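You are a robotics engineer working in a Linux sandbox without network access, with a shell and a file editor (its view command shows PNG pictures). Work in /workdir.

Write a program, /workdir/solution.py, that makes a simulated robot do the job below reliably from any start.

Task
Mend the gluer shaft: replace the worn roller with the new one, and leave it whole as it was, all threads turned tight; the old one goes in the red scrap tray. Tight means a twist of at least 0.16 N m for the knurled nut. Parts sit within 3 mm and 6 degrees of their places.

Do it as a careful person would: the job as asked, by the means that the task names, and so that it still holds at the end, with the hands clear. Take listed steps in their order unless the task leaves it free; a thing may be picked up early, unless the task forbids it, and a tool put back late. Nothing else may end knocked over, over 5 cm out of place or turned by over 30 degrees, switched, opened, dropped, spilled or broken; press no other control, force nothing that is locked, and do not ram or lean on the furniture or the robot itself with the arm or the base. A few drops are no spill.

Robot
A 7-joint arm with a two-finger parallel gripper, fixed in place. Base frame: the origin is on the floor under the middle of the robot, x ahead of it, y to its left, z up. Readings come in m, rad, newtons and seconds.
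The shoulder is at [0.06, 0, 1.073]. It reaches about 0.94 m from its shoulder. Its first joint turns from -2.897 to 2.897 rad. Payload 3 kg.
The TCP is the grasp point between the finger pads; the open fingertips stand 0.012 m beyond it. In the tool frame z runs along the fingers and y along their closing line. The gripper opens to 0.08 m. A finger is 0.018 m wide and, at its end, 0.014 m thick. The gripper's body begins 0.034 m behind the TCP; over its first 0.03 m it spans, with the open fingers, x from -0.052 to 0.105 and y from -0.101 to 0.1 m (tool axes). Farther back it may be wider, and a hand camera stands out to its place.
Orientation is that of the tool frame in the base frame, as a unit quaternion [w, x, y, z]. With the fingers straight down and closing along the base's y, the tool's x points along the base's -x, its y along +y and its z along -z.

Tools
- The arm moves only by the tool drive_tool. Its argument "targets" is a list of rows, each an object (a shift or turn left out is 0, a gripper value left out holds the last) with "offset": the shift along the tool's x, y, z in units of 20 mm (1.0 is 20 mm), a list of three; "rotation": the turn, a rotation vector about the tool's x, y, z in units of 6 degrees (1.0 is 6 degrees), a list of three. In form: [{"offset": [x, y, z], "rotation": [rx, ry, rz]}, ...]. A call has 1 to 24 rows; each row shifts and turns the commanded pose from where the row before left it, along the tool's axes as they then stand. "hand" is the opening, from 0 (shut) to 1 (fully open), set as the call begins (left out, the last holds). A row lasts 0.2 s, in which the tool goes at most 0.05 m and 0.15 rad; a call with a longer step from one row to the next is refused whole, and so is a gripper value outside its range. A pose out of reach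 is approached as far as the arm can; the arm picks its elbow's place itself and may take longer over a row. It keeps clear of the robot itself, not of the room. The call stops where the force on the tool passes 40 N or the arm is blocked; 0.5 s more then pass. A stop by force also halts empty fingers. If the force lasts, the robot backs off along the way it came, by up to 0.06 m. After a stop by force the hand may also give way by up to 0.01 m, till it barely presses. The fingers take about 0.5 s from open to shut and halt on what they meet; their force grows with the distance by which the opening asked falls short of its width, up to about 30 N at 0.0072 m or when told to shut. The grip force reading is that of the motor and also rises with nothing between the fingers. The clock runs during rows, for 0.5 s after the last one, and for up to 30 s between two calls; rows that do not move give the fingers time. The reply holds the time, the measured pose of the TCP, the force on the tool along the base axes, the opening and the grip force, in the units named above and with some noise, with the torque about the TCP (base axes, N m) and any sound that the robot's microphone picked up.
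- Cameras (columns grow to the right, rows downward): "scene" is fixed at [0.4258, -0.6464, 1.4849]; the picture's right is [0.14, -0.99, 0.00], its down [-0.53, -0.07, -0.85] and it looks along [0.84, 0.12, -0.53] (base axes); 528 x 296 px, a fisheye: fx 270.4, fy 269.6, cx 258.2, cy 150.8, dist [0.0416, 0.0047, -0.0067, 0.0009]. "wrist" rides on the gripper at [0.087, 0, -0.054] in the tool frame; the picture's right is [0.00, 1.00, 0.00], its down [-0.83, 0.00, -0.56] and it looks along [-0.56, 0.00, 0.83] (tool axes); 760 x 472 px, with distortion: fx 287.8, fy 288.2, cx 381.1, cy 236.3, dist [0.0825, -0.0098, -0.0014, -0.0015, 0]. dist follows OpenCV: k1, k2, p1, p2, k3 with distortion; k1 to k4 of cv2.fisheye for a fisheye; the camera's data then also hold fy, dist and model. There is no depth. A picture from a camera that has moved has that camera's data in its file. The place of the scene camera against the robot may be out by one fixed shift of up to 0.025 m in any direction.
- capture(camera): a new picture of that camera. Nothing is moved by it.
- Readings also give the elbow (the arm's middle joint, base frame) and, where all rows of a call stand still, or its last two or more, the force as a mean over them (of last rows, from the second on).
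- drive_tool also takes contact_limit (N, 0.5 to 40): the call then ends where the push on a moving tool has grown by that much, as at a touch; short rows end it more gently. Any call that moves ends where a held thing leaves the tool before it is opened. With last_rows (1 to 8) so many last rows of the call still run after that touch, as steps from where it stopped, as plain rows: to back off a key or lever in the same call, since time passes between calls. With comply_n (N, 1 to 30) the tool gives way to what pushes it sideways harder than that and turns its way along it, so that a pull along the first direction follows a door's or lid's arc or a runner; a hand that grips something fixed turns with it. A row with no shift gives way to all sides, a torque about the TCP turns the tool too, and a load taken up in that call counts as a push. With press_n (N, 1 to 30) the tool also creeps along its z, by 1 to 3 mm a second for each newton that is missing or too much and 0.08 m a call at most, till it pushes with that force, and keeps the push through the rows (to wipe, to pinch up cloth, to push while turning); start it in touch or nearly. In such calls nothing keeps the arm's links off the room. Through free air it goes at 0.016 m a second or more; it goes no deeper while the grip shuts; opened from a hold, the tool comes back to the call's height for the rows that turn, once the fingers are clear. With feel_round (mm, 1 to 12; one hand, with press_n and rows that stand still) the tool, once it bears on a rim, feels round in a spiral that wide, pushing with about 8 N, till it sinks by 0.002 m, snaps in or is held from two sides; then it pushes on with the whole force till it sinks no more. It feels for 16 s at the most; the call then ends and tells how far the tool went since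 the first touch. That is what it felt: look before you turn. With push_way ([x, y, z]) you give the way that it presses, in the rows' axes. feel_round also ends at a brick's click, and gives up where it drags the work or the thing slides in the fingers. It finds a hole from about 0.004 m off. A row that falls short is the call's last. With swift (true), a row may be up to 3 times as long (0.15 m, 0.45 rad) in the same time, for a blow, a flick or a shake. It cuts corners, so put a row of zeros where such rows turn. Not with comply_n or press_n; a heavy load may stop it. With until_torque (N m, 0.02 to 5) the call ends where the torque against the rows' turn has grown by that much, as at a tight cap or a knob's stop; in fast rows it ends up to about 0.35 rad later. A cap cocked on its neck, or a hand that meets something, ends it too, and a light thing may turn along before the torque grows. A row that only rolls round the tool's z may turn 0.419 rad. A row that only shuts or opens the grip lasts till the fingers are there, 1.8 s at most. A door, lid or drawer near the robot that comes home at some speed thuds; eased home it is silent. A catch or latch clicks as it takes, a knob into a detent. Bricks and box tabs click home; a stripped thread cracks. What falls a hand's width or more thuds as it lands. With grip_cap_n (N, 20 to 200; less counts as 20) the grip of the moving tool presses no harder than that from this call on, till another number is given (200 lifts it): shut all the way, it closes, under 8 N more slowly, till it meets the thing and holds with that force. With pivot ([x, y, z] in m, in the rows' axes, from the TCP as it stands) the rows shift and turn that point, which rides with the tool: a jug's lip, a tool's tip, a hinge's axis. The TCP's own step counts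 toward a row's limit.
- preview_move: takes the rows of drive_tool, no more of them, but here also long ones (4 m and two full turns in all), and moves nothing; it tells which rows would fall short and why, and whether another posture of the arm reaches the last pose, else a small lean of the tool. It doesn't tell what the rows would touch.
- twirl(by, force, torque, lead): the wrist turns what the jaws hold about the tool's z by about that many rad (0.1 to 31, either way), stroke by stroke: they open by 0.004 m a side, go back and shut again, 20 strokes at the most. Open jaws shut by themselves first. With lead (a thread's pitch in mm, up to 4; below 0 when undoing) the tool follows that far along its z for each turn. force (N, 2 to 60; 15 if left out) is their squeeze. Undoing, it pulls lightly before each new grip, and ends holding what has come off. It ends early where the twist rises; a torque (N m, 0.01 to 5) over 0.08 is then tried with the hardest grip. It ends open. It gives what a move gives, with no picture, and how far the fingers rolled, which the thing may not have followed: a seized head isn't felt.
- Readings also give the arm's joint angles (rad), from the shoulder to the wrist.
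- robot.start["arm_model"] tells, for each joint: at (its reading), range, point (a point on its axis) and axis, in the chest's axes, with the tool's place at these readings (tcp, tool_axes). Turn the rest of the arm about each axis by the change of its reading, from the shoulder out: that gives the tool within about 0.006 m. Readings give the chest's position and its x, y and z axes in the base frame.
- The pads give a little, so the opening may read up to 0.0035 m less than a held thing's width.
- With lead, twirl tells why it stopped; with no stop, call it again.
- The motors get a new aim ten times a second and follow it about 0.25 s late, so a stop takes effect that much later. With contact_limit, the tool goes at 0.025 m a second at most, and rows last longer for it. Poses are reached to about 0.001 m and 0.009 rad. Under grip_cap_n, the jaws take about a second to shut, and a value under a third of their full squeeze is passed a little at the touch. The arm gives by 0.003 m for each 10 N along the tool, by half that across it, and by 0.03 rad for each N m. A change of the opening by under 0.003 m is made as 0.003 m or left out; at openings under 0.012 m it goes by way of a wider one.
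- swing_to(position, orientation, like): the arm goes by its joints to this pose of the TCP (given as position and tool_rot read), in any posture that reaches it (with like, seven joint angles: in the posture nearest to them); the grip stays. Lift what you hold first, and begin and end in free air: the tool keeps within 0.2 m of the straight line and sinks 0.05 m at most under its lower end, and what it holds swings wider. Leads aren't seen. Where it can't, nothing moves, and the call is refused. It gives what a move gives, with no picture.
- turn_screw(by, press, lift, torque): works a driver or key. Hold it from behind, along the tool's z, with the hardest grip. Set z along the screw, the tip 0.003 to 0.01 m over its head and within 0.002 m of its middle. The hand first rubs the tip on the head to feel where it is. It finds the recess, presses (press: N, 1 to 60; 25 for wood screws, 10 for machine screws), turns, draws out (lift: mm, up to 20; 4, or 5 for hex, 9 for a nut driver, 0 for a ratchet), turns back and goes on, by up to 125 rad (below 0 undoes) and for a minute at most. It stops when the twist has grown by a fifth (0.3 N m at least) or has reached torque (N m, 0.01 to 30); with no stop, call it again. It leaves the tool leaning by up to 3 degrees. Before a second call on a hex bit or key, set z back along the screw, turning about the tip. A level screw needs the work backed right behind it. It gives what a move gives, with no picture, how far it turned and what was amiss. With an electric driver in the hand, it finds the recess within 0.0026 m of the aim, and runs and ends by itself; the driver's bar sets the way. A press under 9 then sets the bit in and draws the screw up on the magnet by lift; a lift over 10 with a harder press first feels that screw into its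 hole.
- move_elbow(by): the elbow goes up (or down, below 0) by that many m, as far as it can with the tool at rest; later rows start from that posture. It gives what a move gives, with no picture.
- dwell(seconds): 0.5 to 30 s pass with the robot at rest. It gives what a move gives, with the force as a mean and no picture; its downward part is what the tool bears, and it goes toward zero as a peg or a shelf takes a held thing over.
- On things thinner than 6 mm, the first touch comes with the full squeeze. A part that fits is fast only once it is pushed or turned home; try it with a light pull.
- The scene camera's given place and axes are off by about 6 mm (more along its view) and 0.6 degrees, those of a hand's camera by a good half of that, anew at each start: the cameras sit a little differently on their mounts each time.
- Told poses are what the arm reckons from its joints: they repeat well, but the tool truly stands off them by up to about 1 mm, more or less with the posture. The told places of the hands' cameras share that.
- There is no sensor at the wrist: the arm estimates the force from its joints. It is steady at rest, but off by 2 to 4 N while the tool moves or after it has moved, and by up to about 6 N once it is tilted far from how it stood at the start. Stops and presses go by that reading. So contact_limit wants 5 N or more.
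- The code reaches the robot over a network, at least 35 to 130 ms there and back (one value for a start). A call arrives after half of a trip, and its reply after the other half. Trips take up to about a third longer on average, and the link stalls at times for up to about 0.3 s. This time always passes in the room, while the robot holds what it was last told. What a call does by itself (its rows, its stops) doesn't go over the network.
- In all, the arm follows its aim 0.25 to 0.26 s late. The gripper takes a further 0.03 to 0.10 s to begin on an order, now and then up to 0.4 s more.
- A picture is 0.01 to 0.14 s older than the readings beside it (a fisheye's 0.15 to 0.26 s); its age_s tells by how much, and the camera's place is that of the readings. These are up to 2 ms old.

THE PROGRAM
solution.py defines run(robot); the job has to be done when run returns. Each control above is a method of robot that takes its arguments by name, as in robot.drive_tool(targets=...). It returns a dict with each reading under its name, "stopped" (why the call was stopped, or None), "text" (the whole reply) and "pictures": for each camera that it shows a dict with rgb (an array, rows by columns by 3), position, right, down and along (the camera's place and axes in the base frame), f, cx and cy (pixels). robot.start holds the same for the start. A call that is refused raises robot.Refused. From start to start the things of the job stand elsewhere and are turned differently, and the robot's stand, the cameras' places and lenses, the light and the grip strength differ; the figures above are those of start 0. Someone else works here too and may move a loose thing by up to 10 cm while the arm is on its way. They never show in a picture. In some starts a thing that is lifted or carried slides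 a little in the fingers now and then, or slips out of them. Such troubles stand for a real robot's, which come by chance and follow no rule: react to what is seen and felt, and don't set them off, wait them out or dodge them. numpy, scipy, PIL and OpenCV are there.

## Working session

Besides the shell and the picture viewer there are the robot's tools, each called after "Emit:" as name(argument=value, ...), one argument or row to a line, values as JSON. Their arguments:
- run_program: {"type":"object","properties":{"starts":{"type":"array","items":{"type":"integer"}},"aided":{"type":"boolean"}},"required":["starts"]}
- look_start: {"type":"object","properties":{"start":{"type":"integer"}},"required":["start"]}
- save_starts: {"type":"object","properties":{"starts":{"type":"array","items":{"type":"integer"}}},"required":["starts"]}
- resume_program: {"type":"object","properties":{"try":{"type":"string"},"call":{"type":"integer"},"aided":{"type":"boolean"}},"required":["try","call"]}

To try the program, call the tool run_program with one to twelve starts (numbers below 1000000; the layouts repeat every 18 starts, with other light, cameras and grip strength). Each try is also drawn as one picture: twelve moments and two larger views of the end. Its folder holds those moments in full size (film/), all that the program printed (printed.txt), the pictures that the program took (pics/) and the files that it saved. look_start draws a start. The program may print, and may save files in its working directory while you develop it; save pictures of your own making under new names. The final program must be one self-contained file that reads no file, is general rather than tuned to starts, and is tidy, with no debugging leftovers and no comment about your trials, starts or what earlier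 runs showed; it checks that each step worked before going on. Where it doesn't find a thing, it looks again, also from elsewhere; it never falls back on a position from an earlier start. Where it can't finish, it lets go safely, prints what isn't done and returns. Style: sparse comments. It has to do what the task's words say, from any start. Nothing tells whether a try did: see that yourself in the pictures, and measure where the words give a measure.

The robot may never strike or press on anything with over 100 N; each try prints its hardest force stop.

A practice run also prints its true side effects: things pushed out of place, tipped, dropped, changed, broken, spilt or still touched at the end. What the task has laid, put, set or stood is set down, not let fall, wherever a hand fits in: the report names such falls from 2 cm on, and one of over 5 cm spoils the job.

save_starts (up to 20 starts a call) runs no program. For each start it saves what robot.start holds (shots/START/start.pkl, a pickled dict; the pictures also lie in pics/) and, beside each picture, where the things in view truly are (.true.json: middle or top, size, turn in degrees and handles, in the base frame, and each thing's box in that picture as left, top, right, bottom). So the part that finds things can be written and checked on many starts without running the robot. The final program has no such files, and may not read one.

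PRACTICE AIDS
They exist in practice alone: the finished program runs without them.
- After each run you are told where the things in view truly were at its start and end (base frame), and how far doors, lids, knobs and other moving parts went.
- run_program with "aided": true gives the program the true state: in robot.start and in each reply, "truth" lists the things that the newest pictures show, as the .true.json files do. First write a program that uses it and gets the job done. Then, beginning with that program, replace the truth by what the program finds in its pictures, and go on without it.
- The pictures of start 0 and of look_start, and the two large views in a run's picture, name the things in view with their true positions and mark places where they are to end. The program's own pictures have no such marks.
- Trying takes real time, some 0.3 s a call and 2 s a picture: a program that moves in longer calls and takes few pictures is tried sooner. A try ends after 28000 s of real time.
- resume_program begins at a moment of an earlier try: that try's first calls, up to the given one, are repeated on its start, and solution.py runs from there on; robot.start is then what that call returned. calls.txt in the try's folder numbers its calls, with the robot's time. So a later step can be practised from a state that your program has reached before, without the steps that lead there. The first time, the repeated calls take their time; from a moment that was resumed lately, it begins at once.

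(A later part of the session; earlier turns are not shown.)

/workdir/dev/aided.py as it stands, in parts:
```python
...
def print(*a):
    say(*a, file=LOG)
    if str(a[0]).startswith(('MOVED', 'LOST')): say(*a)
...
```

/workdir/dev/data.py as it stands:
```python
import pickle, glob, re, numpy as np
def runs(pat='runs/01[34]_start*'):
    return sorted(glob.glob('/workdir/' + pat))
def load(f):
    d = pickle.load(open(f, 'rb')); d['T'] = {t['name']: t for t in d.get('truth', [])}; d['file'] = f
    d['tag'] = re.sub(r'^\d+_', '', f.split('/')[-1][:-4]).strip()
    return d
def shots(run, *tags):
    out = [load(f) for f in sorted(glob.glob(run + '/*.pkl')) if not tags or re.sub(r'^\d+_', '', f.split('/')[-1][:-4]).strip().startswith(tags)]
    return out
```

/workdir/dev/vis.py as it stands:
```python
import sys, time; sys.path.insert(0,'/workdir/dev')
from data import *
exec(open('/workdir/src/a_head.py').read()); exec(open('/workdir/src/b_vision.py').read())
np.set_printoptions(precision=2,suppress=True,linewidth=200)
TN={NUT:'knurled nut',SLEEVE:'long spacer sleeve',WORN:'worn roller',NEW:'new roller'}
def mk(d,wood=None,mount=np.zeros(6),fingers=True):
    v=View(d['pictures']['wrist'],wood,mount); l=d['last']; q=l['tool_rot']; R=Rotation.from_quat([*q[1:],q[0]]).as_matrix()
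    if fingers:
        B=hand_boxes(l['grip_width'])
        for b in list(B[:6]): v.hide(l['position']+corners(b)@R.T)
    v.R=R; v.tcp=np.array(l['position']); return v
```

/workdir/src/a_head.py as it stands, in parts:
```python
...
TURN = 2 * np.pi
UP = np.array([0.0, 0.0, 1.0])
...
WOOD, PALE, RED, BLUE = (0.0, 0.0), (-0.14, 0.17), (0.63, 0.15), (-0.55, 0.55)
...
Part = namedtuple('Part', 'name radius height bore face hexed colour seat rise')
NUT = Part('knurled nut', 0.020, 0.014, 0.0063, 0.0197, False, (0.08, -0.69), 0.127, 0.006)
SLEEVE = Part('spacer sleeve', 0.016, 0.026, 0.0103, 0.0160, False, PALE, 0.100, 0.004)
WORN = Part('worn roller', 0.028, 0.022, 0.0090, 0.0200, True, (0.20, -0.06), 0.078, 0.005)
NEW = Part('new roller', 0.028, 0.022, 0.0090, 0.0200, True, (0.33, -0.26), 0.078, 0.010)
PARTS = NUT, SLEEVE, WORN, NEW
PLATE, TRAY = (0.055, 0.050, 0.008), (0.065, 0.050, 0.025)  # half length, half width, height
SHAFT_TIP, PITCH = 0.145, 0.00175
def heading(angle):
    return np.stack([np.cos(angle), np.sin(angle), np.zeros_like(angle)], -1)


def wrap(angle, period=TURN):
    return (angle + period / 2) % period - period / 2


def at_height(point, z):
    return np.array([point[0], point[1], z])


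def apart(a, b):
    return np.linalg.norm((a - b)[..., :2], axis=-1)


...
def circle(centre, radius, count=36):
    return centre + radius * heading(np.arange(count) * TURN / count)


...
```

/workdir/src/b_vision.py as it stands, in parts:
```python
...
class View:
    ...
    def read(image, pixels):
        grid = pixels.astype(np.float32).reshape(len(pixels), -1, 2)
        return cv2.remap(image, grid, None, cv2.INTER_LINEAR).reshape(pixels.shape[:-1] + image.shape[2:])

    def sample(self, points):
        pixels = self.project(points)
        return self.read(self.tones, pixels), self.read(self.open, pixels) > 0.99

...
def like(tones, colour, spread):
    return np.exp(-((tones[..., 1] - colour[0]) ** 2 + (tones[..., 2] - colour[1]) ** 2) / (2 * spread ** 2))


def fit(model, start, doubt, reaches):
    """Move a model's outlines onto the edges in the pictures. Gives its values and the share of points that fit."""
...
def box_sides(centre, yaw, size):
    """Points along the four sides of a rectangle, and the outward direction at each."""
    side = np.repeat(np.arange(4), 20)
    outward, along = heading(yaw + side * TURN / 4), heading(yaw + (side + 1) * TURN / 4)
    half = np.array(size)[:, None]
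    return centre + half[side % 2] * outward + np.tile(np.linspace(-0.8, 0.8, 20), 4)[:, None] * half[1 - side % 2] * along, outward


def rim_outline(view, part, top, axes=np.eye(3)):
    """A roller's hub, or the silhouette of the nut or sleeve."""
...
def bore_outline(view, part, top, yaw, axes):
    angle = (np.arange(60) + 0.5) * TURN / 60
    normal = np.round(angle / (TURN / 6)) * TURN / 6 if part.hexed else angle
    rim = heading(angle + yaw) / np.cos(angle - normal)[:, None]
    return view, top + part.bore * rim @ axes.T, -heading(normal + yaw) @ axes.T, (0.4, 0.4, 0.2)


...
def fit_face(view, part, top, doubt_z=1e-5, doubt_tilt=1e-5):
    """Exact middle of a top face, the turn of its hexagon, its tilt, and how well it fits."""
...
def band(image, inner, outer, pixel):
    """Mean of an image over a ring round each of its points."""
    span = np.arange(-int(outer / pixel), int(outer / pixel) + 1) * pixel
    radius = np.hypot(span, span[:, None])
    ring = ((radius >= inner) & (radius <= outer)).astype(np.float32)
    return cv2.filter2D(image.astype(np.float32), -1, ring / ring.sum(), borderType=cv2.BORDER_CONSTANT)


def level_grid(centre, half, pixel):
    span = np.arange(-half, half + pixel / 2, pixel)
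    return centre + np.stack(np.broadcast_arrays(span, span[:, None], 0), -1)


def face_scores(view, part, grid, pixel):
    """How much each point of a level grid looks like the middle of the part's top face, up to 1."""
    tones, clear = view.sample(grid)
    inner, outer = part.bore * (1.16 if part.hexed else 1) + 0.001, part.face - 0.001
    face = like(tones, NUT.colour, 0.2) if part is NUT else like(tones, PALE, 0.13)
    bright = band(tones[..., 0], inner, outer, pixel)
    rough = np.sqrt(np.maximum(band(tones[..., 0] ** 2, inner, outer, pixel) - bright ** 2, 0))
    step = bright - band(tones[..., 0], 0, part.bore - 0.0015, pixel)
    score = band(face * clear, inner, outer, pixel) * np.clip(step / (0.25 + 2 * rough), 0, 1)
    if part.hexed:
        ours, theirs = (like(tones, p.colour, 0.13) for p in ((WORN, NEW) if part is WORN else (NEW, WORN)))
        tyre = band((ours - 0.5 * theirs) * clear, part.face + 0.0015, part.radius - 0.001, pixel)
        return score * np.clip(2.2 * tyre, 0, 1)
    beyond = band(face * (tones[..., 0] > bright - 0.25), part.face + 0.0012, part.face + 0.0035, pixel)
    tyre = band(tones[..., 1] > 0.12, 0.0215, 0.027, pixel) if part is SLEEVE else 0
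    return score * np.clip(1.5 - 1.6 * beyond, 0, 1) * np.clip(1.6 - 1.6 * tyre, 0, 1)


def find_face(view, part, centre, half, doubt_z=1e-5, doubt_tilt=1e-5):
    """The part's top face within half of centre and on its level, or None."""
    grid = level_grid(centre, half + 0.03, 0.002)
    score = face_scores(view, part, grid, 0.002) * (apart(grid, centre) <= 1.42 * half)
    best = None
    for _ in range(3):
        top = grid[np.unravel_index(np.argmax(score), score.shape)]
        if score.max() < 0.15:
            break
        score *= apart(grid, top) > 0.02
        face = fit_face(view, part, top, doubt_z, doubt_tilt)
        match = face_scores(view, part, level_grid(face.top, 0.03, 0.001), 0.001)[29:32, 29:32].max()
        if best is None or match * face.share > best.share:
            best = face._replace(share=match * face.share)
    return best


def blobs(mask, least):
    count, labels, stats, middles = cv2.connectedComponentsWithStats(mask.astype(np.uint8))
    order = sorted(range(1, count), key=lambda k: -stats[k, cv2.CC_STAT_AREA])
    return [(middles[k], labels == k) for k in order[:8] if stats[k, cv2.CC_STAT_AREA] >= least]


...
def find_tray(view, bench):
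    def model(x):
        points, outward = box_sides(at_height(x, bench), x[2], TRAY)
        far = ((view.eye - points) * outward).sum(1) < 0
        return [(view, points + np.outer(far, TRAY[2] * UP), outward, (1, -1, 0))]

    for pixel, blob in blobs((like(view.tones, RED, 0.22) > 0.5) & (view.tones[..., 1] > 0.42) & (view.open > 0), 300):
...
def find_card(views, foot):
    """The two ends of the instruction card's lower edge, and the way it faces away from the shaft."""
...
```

View /tmp/a.png

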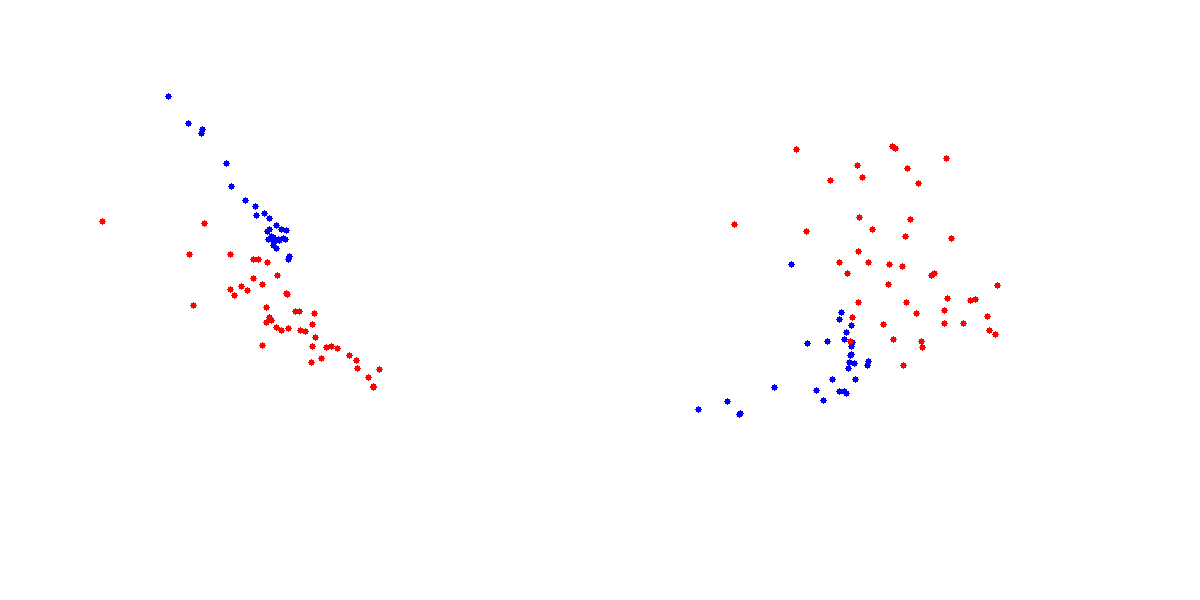

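```bash
cd /workdir && cat > dev/t7.py <<'E'
exec(open('/workdir/dev/vis.py').read())
cal=pickle.load(open('/workdir/dev/cal.pkl','rb')); D={}
for run in runs():
    wood,m,f,y=cal[run]
    for d in shots(run,'near','laid','inhand','held','over'):
        v=mk(d,wood,m,fingers=False)
        for part in PARTS:
            t=d['T'].get(TN[part])
            if not t: continue
            top=at_height(t['centre'],t['centre'][2]+part.height/2)
            if apart(top,v.tcp)>.008 or not -.085<top[2]-v.tcp[2]<.02 or (apart(top,f)<.01 and top[2]<.9): continue
            F=fit_face(v,part,top)
            def model(x):
                p=part._replace(bore=x[3],face=x[4]) if part is not NUT else part
                o=rim_outline(v,p,at_height(x,top[2]))
                if part is NUT: o=(o[0],o[1]+(x[4]-part.face)*o[2],o[2],o[3])
                return [o,bore_outline(v,part._replace(bore=x[3]),at_height(x,top[2]),x[2],np.eye(3))]
            x,sh=fit(model,[*F.top[:2],F.yaw,part.bore,part.face],[.004,.004,.2,.002,.002],(6,4,3,2))
            D.setdefault((part.name,d['tag'][:4]),[]).append([x[3]*1000,x[4]*1000,sh,F.share])
for k,a in sorted(D.items()): print(k,len(a),np.median(a,0),np.std(a,0))
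E
python3 dev/t7.py
```

```text
('knurled nut', 'held') 11 [ 6.31 19.88  0.86  0.8 ] [0.08 0.19 0.03 0.06]
('knurled nut', 'laid') 11 [ 6.22 19.68  0.91  0.88] [0.06 0.08 0.03 0.03]
('knurled nut', 'near') 10 [ 6.23 19.7   0.89  0.88] [0.05 0.06 0.04 0.03]
('knurled nut', 'over') 10 [ 6.3  19.84  0.88  0.83] [0.03 0.14 0.02 0.05]
('new roller', 'inha') 10 [ 8.79 19.21  0.91  0.47] [0.07 0.16 0.02 0.09]
('new roller', 'near') 11 [ 8.69 19.1   0.93  0.38] [0.06 0.04 0.02 0.05]
('new roller', 'over') 10 [ 8.8  19.16  0.93  0.42] [0.07 0.11 0.03 0.1 ]
('spacer sleeve', 'held') 10 [10.12 16.2   0.66  0.6 ] [0.07 0.17 0.05 0.07]
('spacer sleeve', 'laid') 10 [10.01 16.1   0.93  0.88] [0.06 0.04 0.03 0.04]
('spacer sleeve', 'near') 13 [10.06 16.12  0.93  0.88] [0.05 0.06 0.02 0.02]
('spacer sleeve', 'over') 10 [10.21 16.53  0.61  0.51] [0.1  0.29 0.04 0.05]
('worn roller', 'held') 20 [ 8.76 19.11  0.94  0.32] [0.06 0.14 0.03 0.12]
('worn roller', 'laid') 20 [ 8.66 19.09  0.97  0.46] [0.06 0.05 0.02 0.06]
('worn roller', 'near') 10 [ 8.69 19.14  0.95  0.43] [0.06 0.09 0.02 0.08]
```

```bash
cd /workdir && sed -i 's/0.0090, 0.0200, True/0.0087, 0.0191, True/; s/0.0103, 0.0160, False/0.0101, 0.0161, False/; s/0.0063, 0.0197/0.00625, 0.0197/' src/a_head.py && cat > dev/t6.py <<'E'
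exec(open('/workdir/dev/vis.py').read())
cal=pickle.load(open('/workdir/dev/cal.pkl','rb')); D={WORN:[],NEW:[]}
for run in runs():
    wood,m,f,y=cal[run]
    for d in shots(run,'survey','find','near','laid','lost','no','end','inhand','held_worn','tray','cal'):
        v=mk(d,wood,m)
        for part in D:
            t=d['T'].get(TN[part])
            if not t or .76<t['centre'][2]<.89: continue
            top=at_height(t['centre'],t['foot_top_z'][1])
            if v.sample(circle(top,.028))[1].mean()<.7: continue
            F=fit_face(v,part,top)
            if F.share<.6: continue
            ty=v.sample(np.array([circle(F.top,r,72) for r in (.0215,.023,.0245)]))[0].mean(0); hub=np.median(v.sample(circle(F.top,.015))[0],0)
            sm=sum(np.roll(ty,k,0) for k in range(-6,7))/13
            D[part].append([*np.median(ty,0),*hub,np.linalg.norm(top-v.eye),F.share,*np.mean(np.abs(ty-sm),0)])
img=np.full((500,1500,3),255,np.uint8)
for part,col in (WORN,(255,0,0)),(NEW,(0,0,255)):
    A=np.array(D[part]); print(part.name,len(A)); print(np.percentile(A,[0,5,50,95,100],axis=0).round(3)*100)
    for a in A:
        s=3 if a[6]<.33 else 1
        cv2.circle(img,(int(a[1]*1000),int(100-a[2]*1000)),s,col,-1); cv2.circle(img,(int(600-(a[2]-.0)*1000),int(50-(a[0]-a[3])*500)),s,col,-1); cv2.circle(img,(int(1000+a[6]*700),int(490-a[9]*10000)),s,col,-1)
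cv2.imwrite('/tmp/a.png',img); pickle.dump({k.name:v for k,v in D.items()},open('/tmp/D.pkl','wb'))
E
python3 dev/t6.py
```

```text
worn roller 70
[[-83.3  16.6 -18.  -23.9 -16.4  18.7  11.5  80.8   4.4   1.3   2.1]
 [-60.   17.8 -16.9   1.5 -16.2  19.2  12.3  87.    4.7   1.6   2.6]
 [-14.   25.3 -11.4  37.8 -14.8  20.6  23.7  93.3   6.8   2.7   3.2]
 [  2.   28.5  -0.9  65.5 -13.6  22.5  38.5  97.6   7.6   3.5   3.8]
 [  7.   29.5   0.4  71.9 -13.3  23.2  46.6 100.    7.9   3.8   3.8]]
new roller 118
[[-61.1   9.7 -32.9 -38.7 -22.6  16.6  11.5  69.2   0.3   0.2   0.3]
 [-24.2  22.  -30.    1.6 -16.8  18.8  12.5  76.5   0.3   0.2   0.3]
 [ 18.8  31.2 -25.2  43.  -14.1  20.8  29.4  90.8   0.5   0.4   0.5]
 [ 34.   40.6 -15.   67.7 -10.9  23.   54.   95.8   1.8   1.6   1.7]
 [ 45.9  42.5 -11.   82.6  -6.3  28.3  65.2  97.5   3.9   2.    4.4]]
```

View /tmp/a.png

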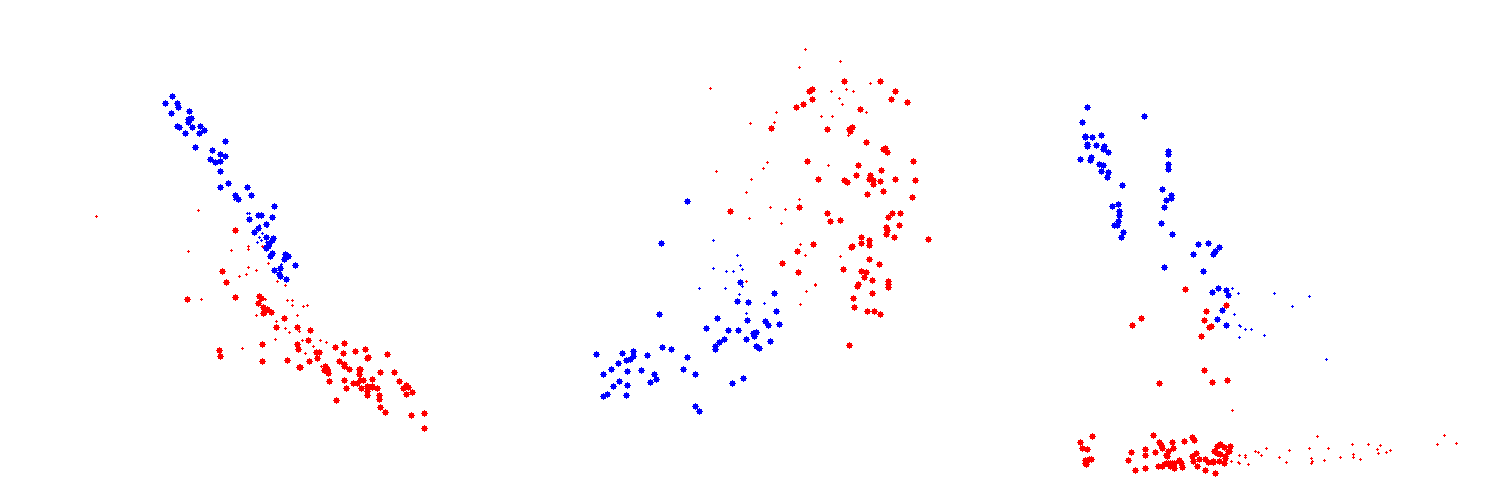

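```bash
cd /workdir && python3 - <<'E'
s=open('src/b_vision.py').read()
s=s.replace('''        ours, theirs = (like(tones, p.colour, 0.13) for p in ((WORN, NEW) if part is WORN else (NEW, WORN)))
        tyre = band((ours - 0.5 * theirs) * clear, part.face + 0.0015, part.radius - 0.001, pixel)
        return score * np.clip(2.2 * tyre, 0, 1)
''','''        tyre = band((tones[..., 1] > 0.07) * clear, part.face + 0.0015, part.radius - 0.001, pixel)
        return score * np.clip(2 * tyre - 0.4, 0, 1)
''')
s=s.replace('''def find_face(''','''def blotchy(view, top):
    """Whether a roller's tyre is patchy with wear, not of one even colour."""
    tones, clear = view.sample(np.array([circle(top, radius, 72) for radius in (0.0215, 0.023, 0.0245)]))
    bright = tones[..., 0].mean(0)
    patches = np.abs(bright - sum(np.roll(bright, k) for k in range(-6, 7)) / 13)[clear.all(0)]
    return len(patches) > 0 and np.median(patches) > 0.02


def find_face(''')
s=s.replace('''        match = face_scores(''','''        if part.hexed and blotchy(view, face.top) != (part is WORN):
            continue
        match = face_scores(''')
open('src/b_vision.py','w').write(s)
E
export MALLOC_TRIM_THRESHOLD_=1000000000 MALLOC_MMAP_THRESHOLD_=1000000000; sed -i 's/for part in PARTS:$/for part in PARTS[int(sys.argv[1]):]:/' dev/t4.py; (timeout 560 python3 dev/t4.py 2 > /tmp/o4.txt 2>&1 &) ; cat > dev/t8.py <<'E'
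exec(open('/workdir/dev/vis.py').read())
cal=pickle.load(open('/workdir/dev/cal.pkl','rb'))
for run in runs():
    wood,m,f,y=cal[run]; T={}; S=shots(run,'survey','cal')
    for d in S: T.update(d['T'])
    V=[mk(d,wood,m) for d in S[:2]]; t0=time.time(); c=find_card(V,f); dt=time.time()-t0
    t=T['leaflet']; a=np.radians(t['yaw'])+TURN/4; e=at_height(t['centre'],.74)-.0965*heading(a)
    if c: 
        ends=[c[0]+k*heading(c[1]+TURN/4) for k in c[2:]]
        print(run[-11:],'card dist',round((e-f)@heading(a),3),'angle err',np.degrees(wrap(c[1]-a)).round(1),'ends',[np.array([(p-e)@heading(a),(p-e)@heading(a+TURN/4)])*1000 for p in ends],round(dt,1))
    else: print(run,'no card')
    E=[]
    for d in shots(run,'survey','cal','tray','laid_scrap','find','held','no'):
        v=mk(d,wood,m); r=find_tray(v,.74); t=d['T'].get('scrap tray')
        if r and t: E.append([*(r[0]-t['centre'])[:2]*1000,np.degrees(wrap(r[1]-np.radians(t['yaw']),np.pi)),r[2]])
        if r and (not t or apart(r[0],np.array(t['centre']))>.005 or abs(E[-1][2])>4): print('    bad',d['file'][-18:],r[2],t and E[-1])
        if not r and t and v.sample(circle(np.array(t['centre']),.08))[1].all(): print('    missed',d['file'][-18:])
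    E=np.array(E); print('    tray',len(E),np.median(np.abs(E),0))
E
python3 dev/t8.py; sleep 30; cat /tmp/o4.txt
```

```text
/013_start4 card dist 0.111 angle err 0.6 ends [array([   5.38, -206.74]), array([  1.59, 138.24])] 0.5
    bad rt4/01_survey0.pkl 0.4875 None
    tray 7 [1.11 0.21 0.56 0.71]
/013_start7 card dist 0.171 angle err 1.0 ends [array([   6.71, -209.57]), array([  0.27, 170.37])] 0.6
    bad rt7/01_survey0.pkl 0.6875 None
    tray 4 [1.98 2.82 0.24 0.68]
/013_start9 card dist 0.162 angle err 0.2 ends [array([   3.44, -182.44]), array([  2.15, 207.56])] 0.6
    bad rt9/01_survey0.pkl 0.4125 None
    tray 9 [0.56 1.18 0.05 0.7 ]
014_start19 card dist 0.18 angle err -0.9 ends [array([   0.45, -213.12]), array([  7.04, 206.83])] 0.6
    bad t19/01_survey0.pkl 0.7125 None
    bad t19/02_survey1.pkl 0.6875 None
    missed 9/24_find_worn.pkl
    tray 11 [2.32 0.86 0.39 0.51]
014_start21 card dist 0.171 angle err -0.2 ends [array([   3.85, -201.72]), array([  5.17, 188.28])] 0.6
    bad t21/01_survey0.pkl 0.7 None
    bad 1/21_held_worn.pkl 0.4375 [np.float64(4.3396832839091015), np.float64(-2.516239655447311), np.float64(0.6364925034857067), np.float64(0.4375)]
    tray 10 [2.22 1.18 0.52 0.49]
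014_start24 card dist 0.259 angle err -0.4 ends [array([   3.56, -196.81]), array([  6.59, 203.18])] 0.6
    bad t24/01_survey0.pkl 0.7125 None
    bad t24/02_survey1.pkl 0.475 None
    tray 11 [1.64 1.28 0.38 0.45]
014_start28 card dist 0.238 angle err -1.3 ends [array([  -1.87, -196.53]), array([  7.61, 218.36])] 0.6
    missed /29_laid_scrap.pkl
    tray 7 [1.86 1.49 0.21 0.54]
014_start29 card dist 0.205 angle err -0.4 ends [array([   2.23, -209.17]), array([  5.37, 205.82])] 0.6
    bad t29/01_survey0.pkl 0.7875 None
    missed t29/07_cal_low.pkl
    tray 11 [1.37 1.01 0.59 0.59]
014_start31 card dist 0.267 angle err 0.1 ends [array([  -1.56, -202.06]), array([ -2.19, 212.94])] 0.6
    bad t31/01_survey0.pkl 0.7625 None
    bad /28_laid_scrap.pkl 0.65 [np.float64(5.999355041134025), np.float64(-0.10194618892706009), np.float64(0.32644136425729026), np.float64(0.65)]
    tray 8 [0.79 0.83 0.25 0.56]
014_start32 card dist 0.09 angle err -1.6 ends [array([  -7.24, -197.38]), array([  2.44, 157.49])] 0.6
    bad t32/01_survey0.pkl 0.425 None
    bad 32/16_held_slv.pkl 0.4375 [np.float64(5.0334034759127455), np.float64(2.997259085184889), np.float64(1.0866978502765388), np.float64(0.4375)]
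    bad /29_laid_scrap.pkl 0.6 [np.float64(6.5553430807273605), np.float64(0.46583178399359215), np.float64(0.49103231320363816), np.float64(0.6)]
    tray 12 [1.46 1.24 0.48 0.59]
014_start34 card dist 0.146 angle err 0.4 ends [array([   5.9 , -207.84]), array([  2.7 , 207.14])] 0.5
    tray 8 [0.75 1.8  0.15 0.62]
worn roller hits 74 score pct [0.81 0.82 0.83 0.89] time 0.09
  false top [('24/25_near_worn', 0.87, array([-0.12, -0.13,  0.02])), ('28/38_lost_hi', 0.13, array([0.07, 0.02, 0.03])), ('34/41_lost', 0.1, array([0.05, 0.07, 0.03])), ('34/42_lost_hi', 0.08, array([0.04, 0.05, 0.03])), ('24/02_survey1', 0.08, array([0.02, 0.03, 0.02]))]
  weak [('21/29_laid_scrap', 0.81, (1.0, 0.15, 0.16)), ('21/33_over_new ', 0.81, (1.0, 0.3, 0.16)), ('32/35_find_long', 0.82, (1.0, 0.39, 0.2)), ('4/23_laid_worn', 0.82, (1.0, 0.18, 0.26)), ('31/22_laid_worn', 0.82, (1.0, 0.16, 0.16)), ('9/23_laid_worn', 0.83, (1.0, 0.17, 0.19))]
  missed [('24/25_near_worn', 0.87, (1.0, 0.12, 0.19))]
  err 0 0.2 30 rms [0.48 0.73 0.32] max [0.88 1.59 0.66]
  err 0.2 0.35 32 rms [0.71 0.86 0.86] max [1.9  1.97 2.44]
  err 0.35 0.7 6 rms [1.05 1.17 1.7 ] max [1.89 2.19 3.45]
new roller hits 85 score pct [0.51 0.7  0.76 0.83] time 0.08
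  false top [('34/38_lost_hi', 0.11, array([0.05, 0.07, 0.02])), ('4/35_find_long', 0.05, array([0.04, 0.09, 0.02])), ('24/37_find_long', 0.04, array([0.11, 0.05, 0.02])), ('32/35_find_long', 0.03, array([0.12, 0.05, 0.02])), ('19/51_end', 0.02, array([0.04, 0.08, 0.02]))]
  weak [('28/01_survey0', 0.51, (1.0, 0.63, 0.17)), ('4/02_survey1', 0.69, (1.0, 0.45, 0.09)), ('28/02_survey1', 0.7, (1.0, 0.54, 0.17)), ('24/01_survey0', 0.71, (1.0, 0.55, 0.2)), ('34/01_survey0', 0.73, (1.0, 0.62, 0.11)), ('31/22_laid_worn', 0.75, (1.0, 0.19, 0.14))]
  missed []
  err 0 0.2 13 rms [0.67 0.74 0.55] max [1.43 1.2  1.15]
  err 0.2 0.35 30 rms [0.58 0.83 0.87] max [1.41 1.42 2.15]
  err 0.35 0.7 22 rms [1.35 1.24 3.46] max [2.84 2.28 8.68]
```

```bash
cd /workdir && grep -n -B6 -A8 'MOVED' runs/014_start24/log.txt | cut -c1-170; cat > dev/t9.py <<'E'
exec(open('/workdir/dev/vis.py').read())
cal=pickle.load(open('/workdir/dev/cal.pkl','rb')); X=[]
for run in runs():
    wood,m,f,y=cal[run]
    for d in shots(run,'tray','laid_scrap'):
        v=mk(d,wood,m); t=d['T']['scrap tray']; c=at_height(t['centre'],.74); yaw=np.radians(t['yaw'])
        def model(x):
            points, outward = box_sides(c,yaw,TRAY); far = ((v.eye - points) * outward).sum(1) < 0
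            return [(v, points + np.outer(far, TRAY[2] * UP)+outward*np.where(far,x[0],x[1])[:,None], outward, (1, -1, 0))]
        x,sh=fit(model,[0,0],[.01,.01],(16,9,6,4)); X.append([*x*1000,sh])
print(np.array(X).T)
for run in runs():
    wood,m,f,y=cal[run]
    for d in shots(run,'inhand','over','held_nut','held_slv','tray','held_worn'):
        v=mk(d,wood,m,fingers=False); part={'new':NEW,'long':SLEEVE,'nut':NUT,'slv':SLEEVE,'tray':WORN,'worn':WORN}[d['tag'].split('_')[-1]]
        t=d['T'][TN[part]]; top=at_height(t['centre'],t['centre'][2]+part.height/2)
        A=find_face(v,part,at_height(v.tcp,top[2]),.012); B=find_face(v,part,at_height(v.tcp,top[2]),.012,.004); C=find_face(v,part,at_height(v.tcp,top[2]),.012,.004,.1)
        e=lambda F: np.r_[v.R.T@(F.top-top)*1000,np.degrees(v.R.T@F.tilt)[:2],F.share] if F else np.full(6,np.nan)
        X.append((part.name,d['tag'],np.r_[e(A),e(B),e(C),np.degrees(wrap(A.yaw-np.radians(t['yaw']),TURN/6)) if part.hexed and A else 0,v.R.T@(top-v.tcp)*1000,v.R.T@(A.top-v.tcp)*1000 if A else np.zeros(3)]))
X=[x for x in X if isinstance(x,tuple)]
for key in sorted({x[:2] for x in X}):
    A=np.array([x[2] for x in X if x[:2]==key]); print(key,len(A),'none',np.isnan(A[:,0]).sum(),'hex',np.nanstd(A[:,18]).round(2),'true off sd',A[:,19:21].std(0),'seen off',A[:,22:24].mean(0),A[:,22:24].std(0))
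    for k,n in enumerate(['xy','xyz','tilt']): print('   ',n,np.nanmean(A[:,6*k:6*k+6],0),np.nanstd(A[:,6*k:6*k+5],0),'min share',np.nanmin(A[:,6*k+5]).round(2))
E
python3 dev/t9.py
```

```text
106-  146.6 swing p=[0.397, 0.4093, 0.9296] F=[-1.4, -0.3, -0.5] Tz=-0.04 w=0.0801 g=0.1 q3=0.091  []
107-  147.4 drive p=[0.397, 0.4093, 0.9296] F=[-1.3, -0.4, -0.4] Tz=-0.04 w=0.0801 g=0.1 q3=0.091  []
108-  148.2 drive p=[0.4023, 0.4088, 0.9299] F=[-1.9, -1.2, -0.2] Tz=-0.14 w=0.0801 g=0.2 q3=0.087  []
109-SHOT 24 find_worn
110-  149.6 drive p=[0.4025, 0.4088, 0.7954] F=[-0.9, -0.6, -0.2] Tz=0.0 w=0.0801 g=0.1 q3=0.021  []
111-SHOT 25 near_worn
112:MOVED late worn roller [0.402 0.409 0.751] [0.344 0.42  0.751]
113-  151.1 drive p=[0.4022, 0.4085, 0.9301] F=[0.0, -0.1, -0.9] Tz=-0.07 w=0.0801 g=0.2 q3=0.045  []
114-  152.1 drive p=[0.344, 0.42, 0.9302] F=[0.0, -1.1, 0.3] Tz=-0.15 w=0.0801 g=0.1 q3=0.103  []
115-SHOT 26 find_worn
116-  153.5 drive p=[0.3436, 0.4201, 0.7945] F=[0.1, 0.2, 0.6] Tz=-0.2 w=0.0801 g=0.0 q3=0.049  []
117-SHOT 27 near_worn
118-  155.7 drive p=[0.3439, 0.4194, 0.7569] F=[-0.9, -0.7, 2.0] Tz=0.1 w=0.0801 g=0.1 q3=0.038  []
119-  157.2 drive p=[0.3437, 0.4195, 0.7569] F=[-0.2, -0.6, 1.7] Tz=-0.03 w=0.0559 g=33.2 q3=0.042  []
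120-  158.8 drive p=[0.3441, 0.4195, 0.9298] F=[-2.1, -2.0, -1.2] Tz=-0.03 w=0.0559 g=33.0 q3=0.098 ([-0.9, -0.5, 5.8], -46.0, 0) []
[[-0.24 -0.51 -0.25 -0.22 -0.29 -0.48 -0.01 -1.17  0.07  0.17 -0.91 -0.47 -0.39 -0.24 -0.05 -0.12 -0.37 -0.35  0.48  0.3 ]
 [-1.14 -1.11 -0.98 -1.24 -0.68 -1.71 -2.   -0.93 -4.35 -7.48 -1.71 -5.22 -0.84 -0.92 -2.93 -5.96 -2.92 -6.68 -3.54 -6.36]
 [ 0.84  0.78  0.88  0.91  0.93  0.91  0.69  0.79  0.88  0.74  0.66  0.86  0.76  0.76  0.88  0.88  0.79  0.84  0.61  0.62]]
('knurled nut', 'held_nut') 11 none 0 hex 0.0 true off sd [0.63 0.33] seen off [-0.51  0.39] [0.98 0.36]
    xy [-0.64 -0.09 -0.01 -0.   -0.    0.5 ] [0.78 0.37 0.   0.   0.  ] min share 0.21
    xyz [-0.01 -0.08 -0.4  -0.   -0.    0.56] [0.41 0.36 0.42 0.   0.  ] min share 0.21
    tilt [-0.03 -0.08 -0.39 -0.06 -0.01  0.55] [0.42 0.36 0.4  0.16 0.12] min share 0.2
('knurled nut', 'over_nut') 10 none 0 hex 0.0 true off sd [0.73 0.23] seen off [-0.89  0.19] [0.59 0.36]
    xy [-0.76  0.03 -0.    0.   -0.    0.61] [0.66 0.3  0.01 0.   0.  ] min share 0.41
    xyz [-0.31  0.03 -0.28  0.    0.    0.65] [0.51 0.29 0.29 0.   0.  ] min share 0.46
    tilt [-0.2   0.03 -0.35  0.05  0.17  0.64] [0.52 0.3  0.29 0.21 0.14] min share 0.44
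('new roller', 'inhand_new') 10 none 9 hex 0.1 true off sd [0.51 0.49] seen off [-0.29 -0.02] [0.88 0.07]
    xy [-1.7  -0.5  -0.01  0.   -0.    0.8 ] [0. 0. 0. 0. 0.] min share 0.8
    xyz [-1.01 -0.56 -0.5   0.    0.    0.85] [0. 0. 0. 0. 0.] min share 0.85
    tilt [-0.83 -0.53 -0.61  0.34  0.26  0.86] [0. 0. 0. 0. 0.] min share 0.86
('new roller', 'over_new') 10 none 7 hex 0.24 true off sd [0.55 0.39] seen off [-0.45  0.13] [0.71 0.21]
    xy [-1.19  0.33 -0.01 -0.   -0.    0.82] [0.26 0.09 0.   0.   0.  ] min share 0.73
    xyz [-0.53  0.41 -0.31 -0.   -0.    0.87] [0.41 0.03 0.19 0.   0.  ] min share 0.85
    tilt [-0.56  0.41 -0.3  -0.37 -0.03  0.93] [0.2  0.02 0.07 0.03 0.2 ] min share 0.92
('spacer sleeve', 'held_slv') 10 none 0 hex 0.0 true off sd [0.63 0.34] seen off [-0.82  0.05] [0.97 0.26]
    xy [-0.68  0.03 -0.    0.   -0.    0.41] [0.51 0.39 0.   0.   0.  ] min share 0.25
    xyz [-0.22  0.03 -0.25  0.   -0.    0.43] [0.56 0.38 0.29 0.   0.  ] min share 0.28
    tilt [-0.21  0.03 -0.26  0.02 -0.05  0.42] [0.5  0.37 0.26 0.28 0.09] min share 0.28
('spacer sleeve', 'over_long') 10 none 0 hex 0.0 true off sd [0.86 0.5 ] seen off [-1.55  0.16] [1.17 0.24]
    xy [-1.52  0.07 -0.   -0.   -0.    0.34] [0.83 0.38 0.01 0.   0.  ] min share 0.22
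    xyz [-0.35  0.11 -0.64 -0.    0.    0.39] [0.59 0.39 0.38 0.   0.  ] min share 0.31
    tilt [-0.46  0.11 -0.59 -0.07  0.08  0.4 ] [0.54 0.39 0.39 0.25 0.2 ] min share 0.31
('worn roller', 'held_worn') 10 none 0 hex 0.33 true off sd [0.58 0.31] seen off [ 6.62 -0.02] [0.78 0.43]
    xy [-0.08  0.08 -0.08  0.   -0.    0.85] [0.31 0.58 0.28 0.   0.  ] min share 0.75
    xyz [ 0.04  0.08 -0.15 -0.    0.    0.85] [0.32 0.59 0.36 0.   0.  ] min share 0.76
    tilt [ 0.11  0.08 -0.21  0.02  0.58  0.85] [0.33 0.59 0.37 0.23 0.71] min share 0.77
('worn roller', 'tray') 10 none 1 hex 0.5 true off sd [0.73 0.44] seen off [-0.92  0.07] [0.74 0.47]
    xy [-1.21 -0.04 -0.01  0.   -0.    0.46] [0.74 0.48 0.01 0.   0.  ] min share 0.07
    xyz [-0.49  0.05 -0.45 -0.    0.    0.51] [0.61 0.52 0.41 0.   0.  ] min share 0.06
    tilt [ 0.14 -0.13 -0.62 -0.79 -0.73  0.54] [2.01 0.8  0.41 2.1  2.23] min share 0.1
```

```bash
cd /workdir && for f in runs/01[34]_start*/log.txt; do grep -B1 -A0 'w=0.0 g' $f | sed -n 3p | cut -c1-90; done; python3 - <<'E'
import pickle,json,glob,numpy as np
s=pickle.load(open('/workdir/shots/0/start.pkl','rb')); print(s['arm_model'])
for k in range(18):
    T={}
    for f in glob.glob(f'/workdir/shots/{k}/**/*.true.json',recursive=True):
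        j=json.load(open(f)); j=j['things'] if isinstance(j,dict) and 'things' in j else j
        for t in j: T[t['name']]=t
    print(k,{n[:6]:(T[n]['centre'][:2],T[n]['yaw']) for n in ('belt roller','new roller','scrap tray','leaflet') if n in T})
E
```

```text
  15.1 drive p=[0.3002, 0.5744, 0.8965] F=[-1.1, -0.9, 3.6] Tz=0.05 w=0.0 g=32.3 q3=-0.175
  15.7 drive p=[0.7246, -0.0004, 0.8971] F=[-1.1, 0.7, 1.4] Tz=0.25 w=0.0 g=32.4 q3=-0.239
  15.8 drive p=[0.4767, 0.5478, 0.8979] F=[-1.3, -2.0, 0.8] Tz=0.03 w=0.0 g=25.8 q3=-0.223
  15.4 drive p=[0.4058, 0.5485, 0.8968] F=[-0.7, 1.3, -0.2] Tz=0.13 w=0.0 g=26.2 q3=-0.195
  15.8 drive p=[0.4767, 0.4769, 0.8971] F=[-1.8, -0.6, 0.5] Tz=0.12 w=0.0 g=30.7 q3=-0.169
  18.5 drive p=[0.7252, -0.0004, 0.8968] F=[-0.8, -0.2, 0.7] Tz=0.06 w=0.0 g=18.5 q3=-0.23
  16.3 drive p=[0.6751, 0.3993, 0.8968] F=[0.2, -0.3, 1.7] Tz=0.08 w=0.0 g=21.5 q3=-0.23  
  18.4 drive p=[0.1941, 0.6897, 0.8966] F=[-2.4, -1.8, 2.1] Tz=-0.01 w=0.0 g=29.9 q3=-0.24
{'at': [0.04084, -0.49358, 0.0103, 2.45882, 0.00593, 1.17722, 0.04782], 'range': [[-2.86234, 2.86234], [-1.72788, 1.72788], [-2.86234, 2.86234], [0.10472, 3.03687], [-2.86234, 2.86234], [-0.57596, 3.12414], [-3.64774, 2.07694]], 'point': [[0.06, 0.0, 0.0], [0.06, 0.0, 0.0], [-0.0896, -0.0061, 0.2783], [-0.017, -0.0023, 0.3174], [0.3687, 0.0167, 0.246], [0.3687, 0.0167, 0.246], [0.4565, 0.0209, 0.1389]], 'axis': [[0.0, 0.0, 1.0], [-0.0409, 0.9992, 0.0], [-0.4734, -0.0194, 0.8806], [-0.05, 0.9987, -0.0049], [0.9222, 0.0443, -0.3842], [-0.0478, 0.9989, 0.0005], [-0.0007, 0.0005, -1.0]], 'slides': [False, False, False, False, False, False, False], 'tcp': [0.4565, 0.021, 0.0389], 'tool_axes': [[-1.0, 0.0001, 0.0007], [0.0001, 1.0, 0.0005], [-0.0007, 0.0005, -1.0]]}
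0 {'belt r': ([0.689, 0.336], -45.0), 'new ro': ([0.773, 0.122], 125.0)}
1 {'belt r': ([0.3, 0.575], 0.0), 'new ro': ([0.49, 0.444], -101.0)}
2 {'belt r': ([0.675, 0.05], -90.0), 'new ro': ([0.601, -0.075], -86.0), 'scrap ': ([0.76, -0.13], -90.0)}
3 {'belt r': ([0.725, 0.0], -90.0), 'new ro': ([0.578, -0.173], 67.0)}
4 {'belt r': ([0.0, 0.575], 0.0), 'new ro': ([0.023, 0.492], 96.0), 'scrap ': ([0.155, 0.551], -114.0)}
5 {'belt r': ([0.15, 0.725], 0.0), 'new ro': ([0.303, 0.766], 139.0), 'scrap ': ([0.247, 0.629], 69.0)}
6 {'belt r': ([0.477, 0.548], -45.0), 'new ro': ([0.584, 0.374], -58.0)}
7 {'belt r': ([0.583, 0.583], -45.0), 'new ro': ([0.555, 0.485], -30.0)}
8 {'belt r': ([0.477, 0.548], -45.0), 'new ro': ([0.457, 0.417], -82.0)}
9 {'belt r': ([0.625, 0.25], -90.0), 'new ro': ([0.6, -0.032], -168.0)}
10 {'belt r': ([0.407, 0.548], -45.0), 'new ro': ([0.575, 0.588], 100.0)}
11 {'belt r': ([0.477, 0.477], -45.0), 'new ro': ([0.343, 0.436], -72.0)}
12 {'belt r': ([0.689, 0.336], -45.0), 'new ro': ([0.799, 0.161], 114.0)}
13 {'belt r': ([0.725, 0.0], -90.0), 'new ro': ([0.614, -0.088], -39.0)}
14 {'belt r': ([0.675, 0.4], -90.0), 'new ro': ([0.611, 0.222], 144.0)}
15 {'belt r': ([0.477, 0.548], -45.0), 'new ro': ([0.481, 0.413], -90.0)}
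16 {'belt r': ([0.194, 0.689], -45.0), 'new ro': ([0.283, 0.622], 31.0), 'scrap ': ([0.325, 0.48], 47.0)}
17 {'belt r': ([0.548, 0.548], -45.0), 'new ro': ([0.609, 0.351], -162.0)}
```

```bash
cd /workdir && python3 - <<'E'
s=open('src/b_vision.py').read()
a=s.index('def find_face('); b=s.index('def blobs')
s=s[:a]+'''def likely_tops(view, part, centre, half, least):
    grid = level_grid(centre, half + 0.03, 0.002)
    score = face_scores(view, part, grid, 0.002) * (apart(grid, centre) <= 1.42 * half)
    tops = []
    while len(tops) < 3 and score.max() > least:
        tops.append(grid[np.unravel_index(np.argmax(score), score.shape)])
        score *= apart(grid, tops[-1]) > 0.02
    return tops


def find_standing(view, part, centre, half):
    """The top face of a part that stands on the bench within half of centre, or None."""
    best = None
    for top in likely_tops(view, part, centre + part.height * UP, half, 0.15):
        close = np.linalg.norm(top - view.eye) < 0.17
        face = fit_face(view, part, top, 0.003 if close else 1e-5, 0.03 if close else 1e-5)
        if part.hexed and blotchy(view, face.top) != (part is WORN):
            continue
        match = face_scores(view, part, level_grid(face.top, 0.03, 0.001), 0.001)[29:32, 29:32].max()
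        if match * face.share > (best.share if best else 0.3):
            best = face._replace(share=match * face.share)
    return best


def find_held(view, part, top):
    """The top face of the part in the fingers, which should be near top, or None."""
    faces = [fit_face(view, part, start, 0.005, 0.1) for start in [top] + likely_tops(view, part, top, 0.016, 0.05)]
    best = max(faces, key=lambda face: face.share)
    return best if best.share > 0.45 else None


def find_on_shaft(view, part, foot):
    """How far over its seat the part sits as the topmost one on the shaft, or None."""
    seated = foot + (part.seat + part.height) * UP
    best = 0.3, None
    for gap in np.arange(0, SHAFT_TIP - part.seat + 0.002, 0.003):
        face = view.sample(circle(seated + gap * UP, part.face - 0.003))[0]
        if like(face, NUT.colour if part is NUT else PALE, 0.2).mean() < 0.5:
            continue
        top, share = fit(lambda x: [rim_outline(view, part, x)], seated + gap * UP, [0.0004, 0.0004, 0.003], (6, 3, 2))
        if part.hexed:
            share *= np.mean(view.sample(circle(top, 0.023))[0][:, 1] > 0.07)
        if share > best[0] and apart(top, foot) < 0.003 and top[2] > seated[2] - 0.003:
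            best = share, top[2] - seated[2]
    return best


'''+s[b:]
s=s.replace("""        points, outward = box_sides(at_height(x, bench), x[2], TRAY)
        far = ((view.eye - points) * outward).sum(1) < 0
        return [(view, points + np.outer(far, TRAY[2] * UP), outward, (1, -1, 0))]
""","""        points, outward = box_sides(at_height(x, bench), x[2], TRAY)
        far = ((view.eye - points) * outward).sum(1, keepdims=True) < 0
        return [(view, points + np.where(far, TRAY[2] * UP, 0.004 * UP - 0.001 * outward), outward, (1, -1, 0))]
""")
open('src/b_vision.py','w').write(s)
E
cat > dev/t10.py <<'E'
exec(open('/workdir/dev/vis.py').read())
cal=pickle.load(open('/workdir/dev/cal.pkl','rb')); X={}; H={}
for run in runs():
    wood,m,f,y=cal[run]
    for d in shots(run,'cal','undo','do','tight','end','nonut','noslv','on_','lean','inhand_new','over_','held_nut','held_slv','tray','held_worn'):
        if d['tag'].startswith(('inhand','over','held','tray')):
            v=mk(d,wood,m,fingers=False); part={'new':NEW,'long':SLEEVE,'nut':NUT,'slv':SLEEVE,'tray':WORN,'worn':WORN}[d['tag'].split('_')[-1]]
            t=d['T'][TN[part]]; top=at_height(t['centre'],t['centre'][2]+part.height/2)
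            for off in ([0,0,0],[.004,0,.005],[-.004,0,.005]):
                F=find_held(v,part,top+v.R@off)
                H.setdefault((d['tag'],off[0]),[]).append(np.r_[v.R.T@(F.top-top)*1000,np.degrees(v.R.T@F.tilt)[:2],np.degrees(wrap(F.yaw-np.radians(t['yaw']),TURN/6))*part.hexed,F.share] if F else np.full(7,np.nan))
            continue
        v=mk(d,wood,m,fingers=d['tag'] in('cal','end','nonut','noslv','lean'))
        for part in NUT,SLEEVE,WORN:
            if d['tag'] in ('undo','do','tight','cal_low','on_nut') and part is not NUT: continue
            sh,gap=find_on_shaft(v,part,f); t=d['T'].get(TN[part]); e=np.nan
            if gap is not None and t and apart(np.array(t['centre']),f)<.01: e=(gap-(t['centre'][2]-part.height/2-.74-part.seat))*1000
            X.setdefault((part.name,d['tag']),[]).append([sh,np.nan if gap is None else gap*1000,e])
import warnings; warnings.simplefilter('ignore')
for k,a in sorted(X.items()):
    a=np.array(a); print(k,len(a),'found',np.isfinite(a[:,1]).sum(),'share',a[:,0].min().round(2),a[:,0].max().round(2),'gap',np.nanmin(a[:,1]).round(2),np.nanmax(a[:,1]).round(2),'err',np.nanmean(a[:,2]).round(2),np.nanstd(a[:,2]).round(2))
for k,a in sorted(H.items()):
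    a=np.array(a); print(k,'none',np.isnan(a[:,0]).sum(),np.nanmean(a,0),np.nanstd(a,0)[:6],np.nanmin(a[:,6]).round(2))
E
export MALLOC_TRIM_THRESHOLD_=1000000000 MALLOC_MMAP_THRESHOLD_=1000000000; time python3 dev/t10.py
```

```text
('knurled nut', 'cal') 44 found 44 share 0.77 0.97 gap -0.87 1.36 err -0.23 0.38
('knurled nut', 'cal_low') 22 found 19 share 0.3 0.9 gap -0.23 0.19 err 0.02 0.13
('knurled nut', 'do') 30 found 30 share 0.77 0.9 gap 0.53 9.59 err 0.1 0.26
('knurled nut', 'end') 10 found 10 share 0.85 0.93 gap -0.84 0.58 err -0.18 0.41
('knurled nut', 'lean') 10 found 0 share 0.3 0.3 gap nan nan err nan nan
('knurled nut', 'nonut') 11 found 0 share 0.3 0.3 gap nan nan err nan nan
('knurled nut', 'noslv') 11 found 0 share 0.3 0.3 gap nan nan err nan nan
('knurled nut', 'on_long') 10 found 0 share 0.3 0.3 gap nan nan err nan nan
('knurled nut', 'on_new') 10 found 0 share 0.3 0.3 gap nan nan err nan nan
('knurled nut', 'on_nut') 10 found 10 share 0.77 0.87 gap 10.35 10.81 err 0.57 0.16
('knurled nut', 'tight') 10 found 7 share 0.3 0.92 gap -0.12 0.29 err 0.11 0.13
('knurled nut', 'undo') 33 found 33 share 0.7 0.9 gap 2.69 10.96 err 0.24 0.35
('spacer sleeve', 'cal') 44 found 0 share 0.3 0.3 gap nan nan err nan nan
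('spacer sleeve', 'end') 10 found 0 share 0.3 0.3 gap nan nan err nan nan
('spacer sleeve', 'lean') 10 found 0 share 0.3 0.3 gap nan nan err nan nan
('spacer sleeve', 'nonut') 11 found 11 share 0.4 0.5 gap -0.54 26.81 err 16.37 12.54
('spacer sleeve', 'noslv') 11 found 0 share 0.3 0.3 gap nan nan err nan nan
('spacer sleeve', 'on_long') 10 found 10 share 0.38 0.48 gap -0.13 28.57 err 19.06 12.18
('spacer sleeve', 'on_new') 10 found 0 share 0.3 0.3 gap nan nan err nan nan
('worn roller', 'cal') 44 found 27 share 0.3 0.62 gap -0.43 0.79 err 0.14 0.27
('worn roller', 'end') 10 found 3 share 0.3 0.57 gap -0.12 1.7 err nan nan
('worn roller', 'lean') 10 found 10 share 0.69 0.81 gap -0.58 0.16 err -0.12 0.21
('worn roller', 'nonut') 11 found 11 share 0.4 0.5 gap -1.21 0.92 err 0.04 0.55
('worn roller', 'noslv') 11 found 11 share 0.64 0.74 gap -0.78 0.49 err -0.12 0.29
('worn roller', 'on_long') 10 found 10 share 0.35 0.47 gap -0.52 0.74 err nan nan
('worn roller', 'on_new') 10 found 10 share 0.67 0.76 gap -0.42 0.4 err nan nan
('held_nut', -0.004) none 0 [-0.04 -0.08 -0.38 -0.03 -0.    0.    0.86] [0.45 0.36 0.41 0.14 0.15 0.  ] 0.78
('held_nut', 0) none 0 [ 0.01 -0.08 -0.41 -0.04  0.    0.    0.87] [0.46 0.36 0.39 0.16 0.15 0.  ] 0.79
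('held_nut', 0.004) none 0 [-0.05 -0.08 -0.37 -0.05 -0.02  0.    0.86] [0.45 0.35 0.39 0.15 0.14 0.  ] 0.81
('held_slv', -0.004) none 0 [-0.24  0.03 -0.24  0.07 -0.05  0.    0.67] [0.52 0.37 0.28 0.27 0.1  0.  ] 0.61
('held_slv', 0) none 0 [-0.21  0.04 -0.26  0.05 -0.04  0.    0.69] [0.53 0.38 0.27 0.27 0.09 0.  ] 0.61
('held_slv', 0.004) none 0 [-0.21  0.03 -0.26  0.08 -0.06  0.    0.67] [0.52 0.37 0.28 0.29 0.12 0.  ] 0.6
('held_worn', -0.004) none 0 [ 0.11  0.08 -0.21  0.01  0.57  0.06  0.93] [0.33 0.59 0.37 0.26 0.73 0.33] 0.84
('held_worn', 0) none 0 [ 0.11  0.08 -0.21  0.01  0.58  0.02  0.92] [0.33 0.59 0.37 0.25 0.72 0.28] 0.87
('held_worn', 0.004) none 0 [ 0.11  0.08 -0.21 -0.01  0.59  0.02  0.92] [0.33 0.59 0.37 0.24 0.7  0.29] 0.88
('inhand_new', -0.004) none 0 [-0.45 -0.   -0.36  0.05  0.05 -0.13  0.93] [0.46 0.53 0.36 0.33 0.25 0.42] 0.88
('inhand_new', 0) none 0 [-0.44 -0.   -0.37  0.05  0.05 -0.13  0.94] [0.46 0.53 0.36 0.32 0.26 0.42] 0.91
('inhand_new', 0.004) none 0 [-0.44  0.   -0.37  0.05  0.05 -0.1   0.94] [0.46 0.53 0.35 0.33 0.25 0.46] 0.87
('over_long', -0.004) none 0 [-0.46  0.1  -0.58 -0.06  0.09  0.    0.64] [0.53 0.38 0.38 0.24 0.2  0.  ] 0.56
('over_long', 0) none 0 [-0.46  0.11 -0.59 -0.07  0.1   0.    0.64] [0.53 0.39 0.4  0.24 0.24 0.  ] 0.55
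('over_long', 0.004) none 0 [-0.44  0.11 -0.6  -0.07  0.07  0.    0.65] [0.55 0.39 0.4  0.25 0.22 0.  ] 0.54
('over_new', -0.004) none 0 [-0.37  0.19 -0.31  0.06  0.06 -0.07  0.94] [0.42 0.37 0.29 0.27 0.16 0.45] 0.9
('over_new', 0) none 0 [-0.36  0.19 -0.32  0.07  0.07 -0.04  0.95] [0.43 0.37 0.29 0.27 0.16 0.44] 0.9
('over_new', 0.004) none 0 [-0.35  0.19 -0.32  0.06  0.07 -0.07  0.93] [0.42 0.37 0.28 0.27 0.16 0.42] 0.89
('over_nut', -0.004) none 0 [-0.22  0.03 -0.34  0.06  0.16  0.    0.88] [0.52 0.3  0.3  0.23 0.14 0.  ] 0.84
('over_nut', 0) none 0 [-0.2   0.03 -0.35  0.07  0.18  0.    0.88] [0.54 0.3  0.3  0.23 0.16 0.  ] 0.82
('over_nut', 0.004) none 0 [-0.22  0.03 -0.34  0.07  0.18  0.    0.87] [0.5  0.3  0.29 0.24 0.16 0.  ] 0.82
('tray', -0.004) none 0 [-0.43  0.07 -0.46 -0.02  0.02 -0.02  0.96] [0.53 0.5  0.37 0.23 0.1  0.39] 0.93
('tray', 0) none 0 [-0.42  0.07 -0.46 -0.03  0.03  0.02  0.95] [0.53 0.5  0.37 0.23 0.1  0.4 ] 0.93
('tray', 0.004) none 0 [-0.42  0.07 -0.46 -0.03  0.03  0.01  0.95] [0.53 0.5  0.38 0.24 0.1  0.4 ] 0.91
real	1m13.822s
user	1m13.149s
sys	0m0.279s
```

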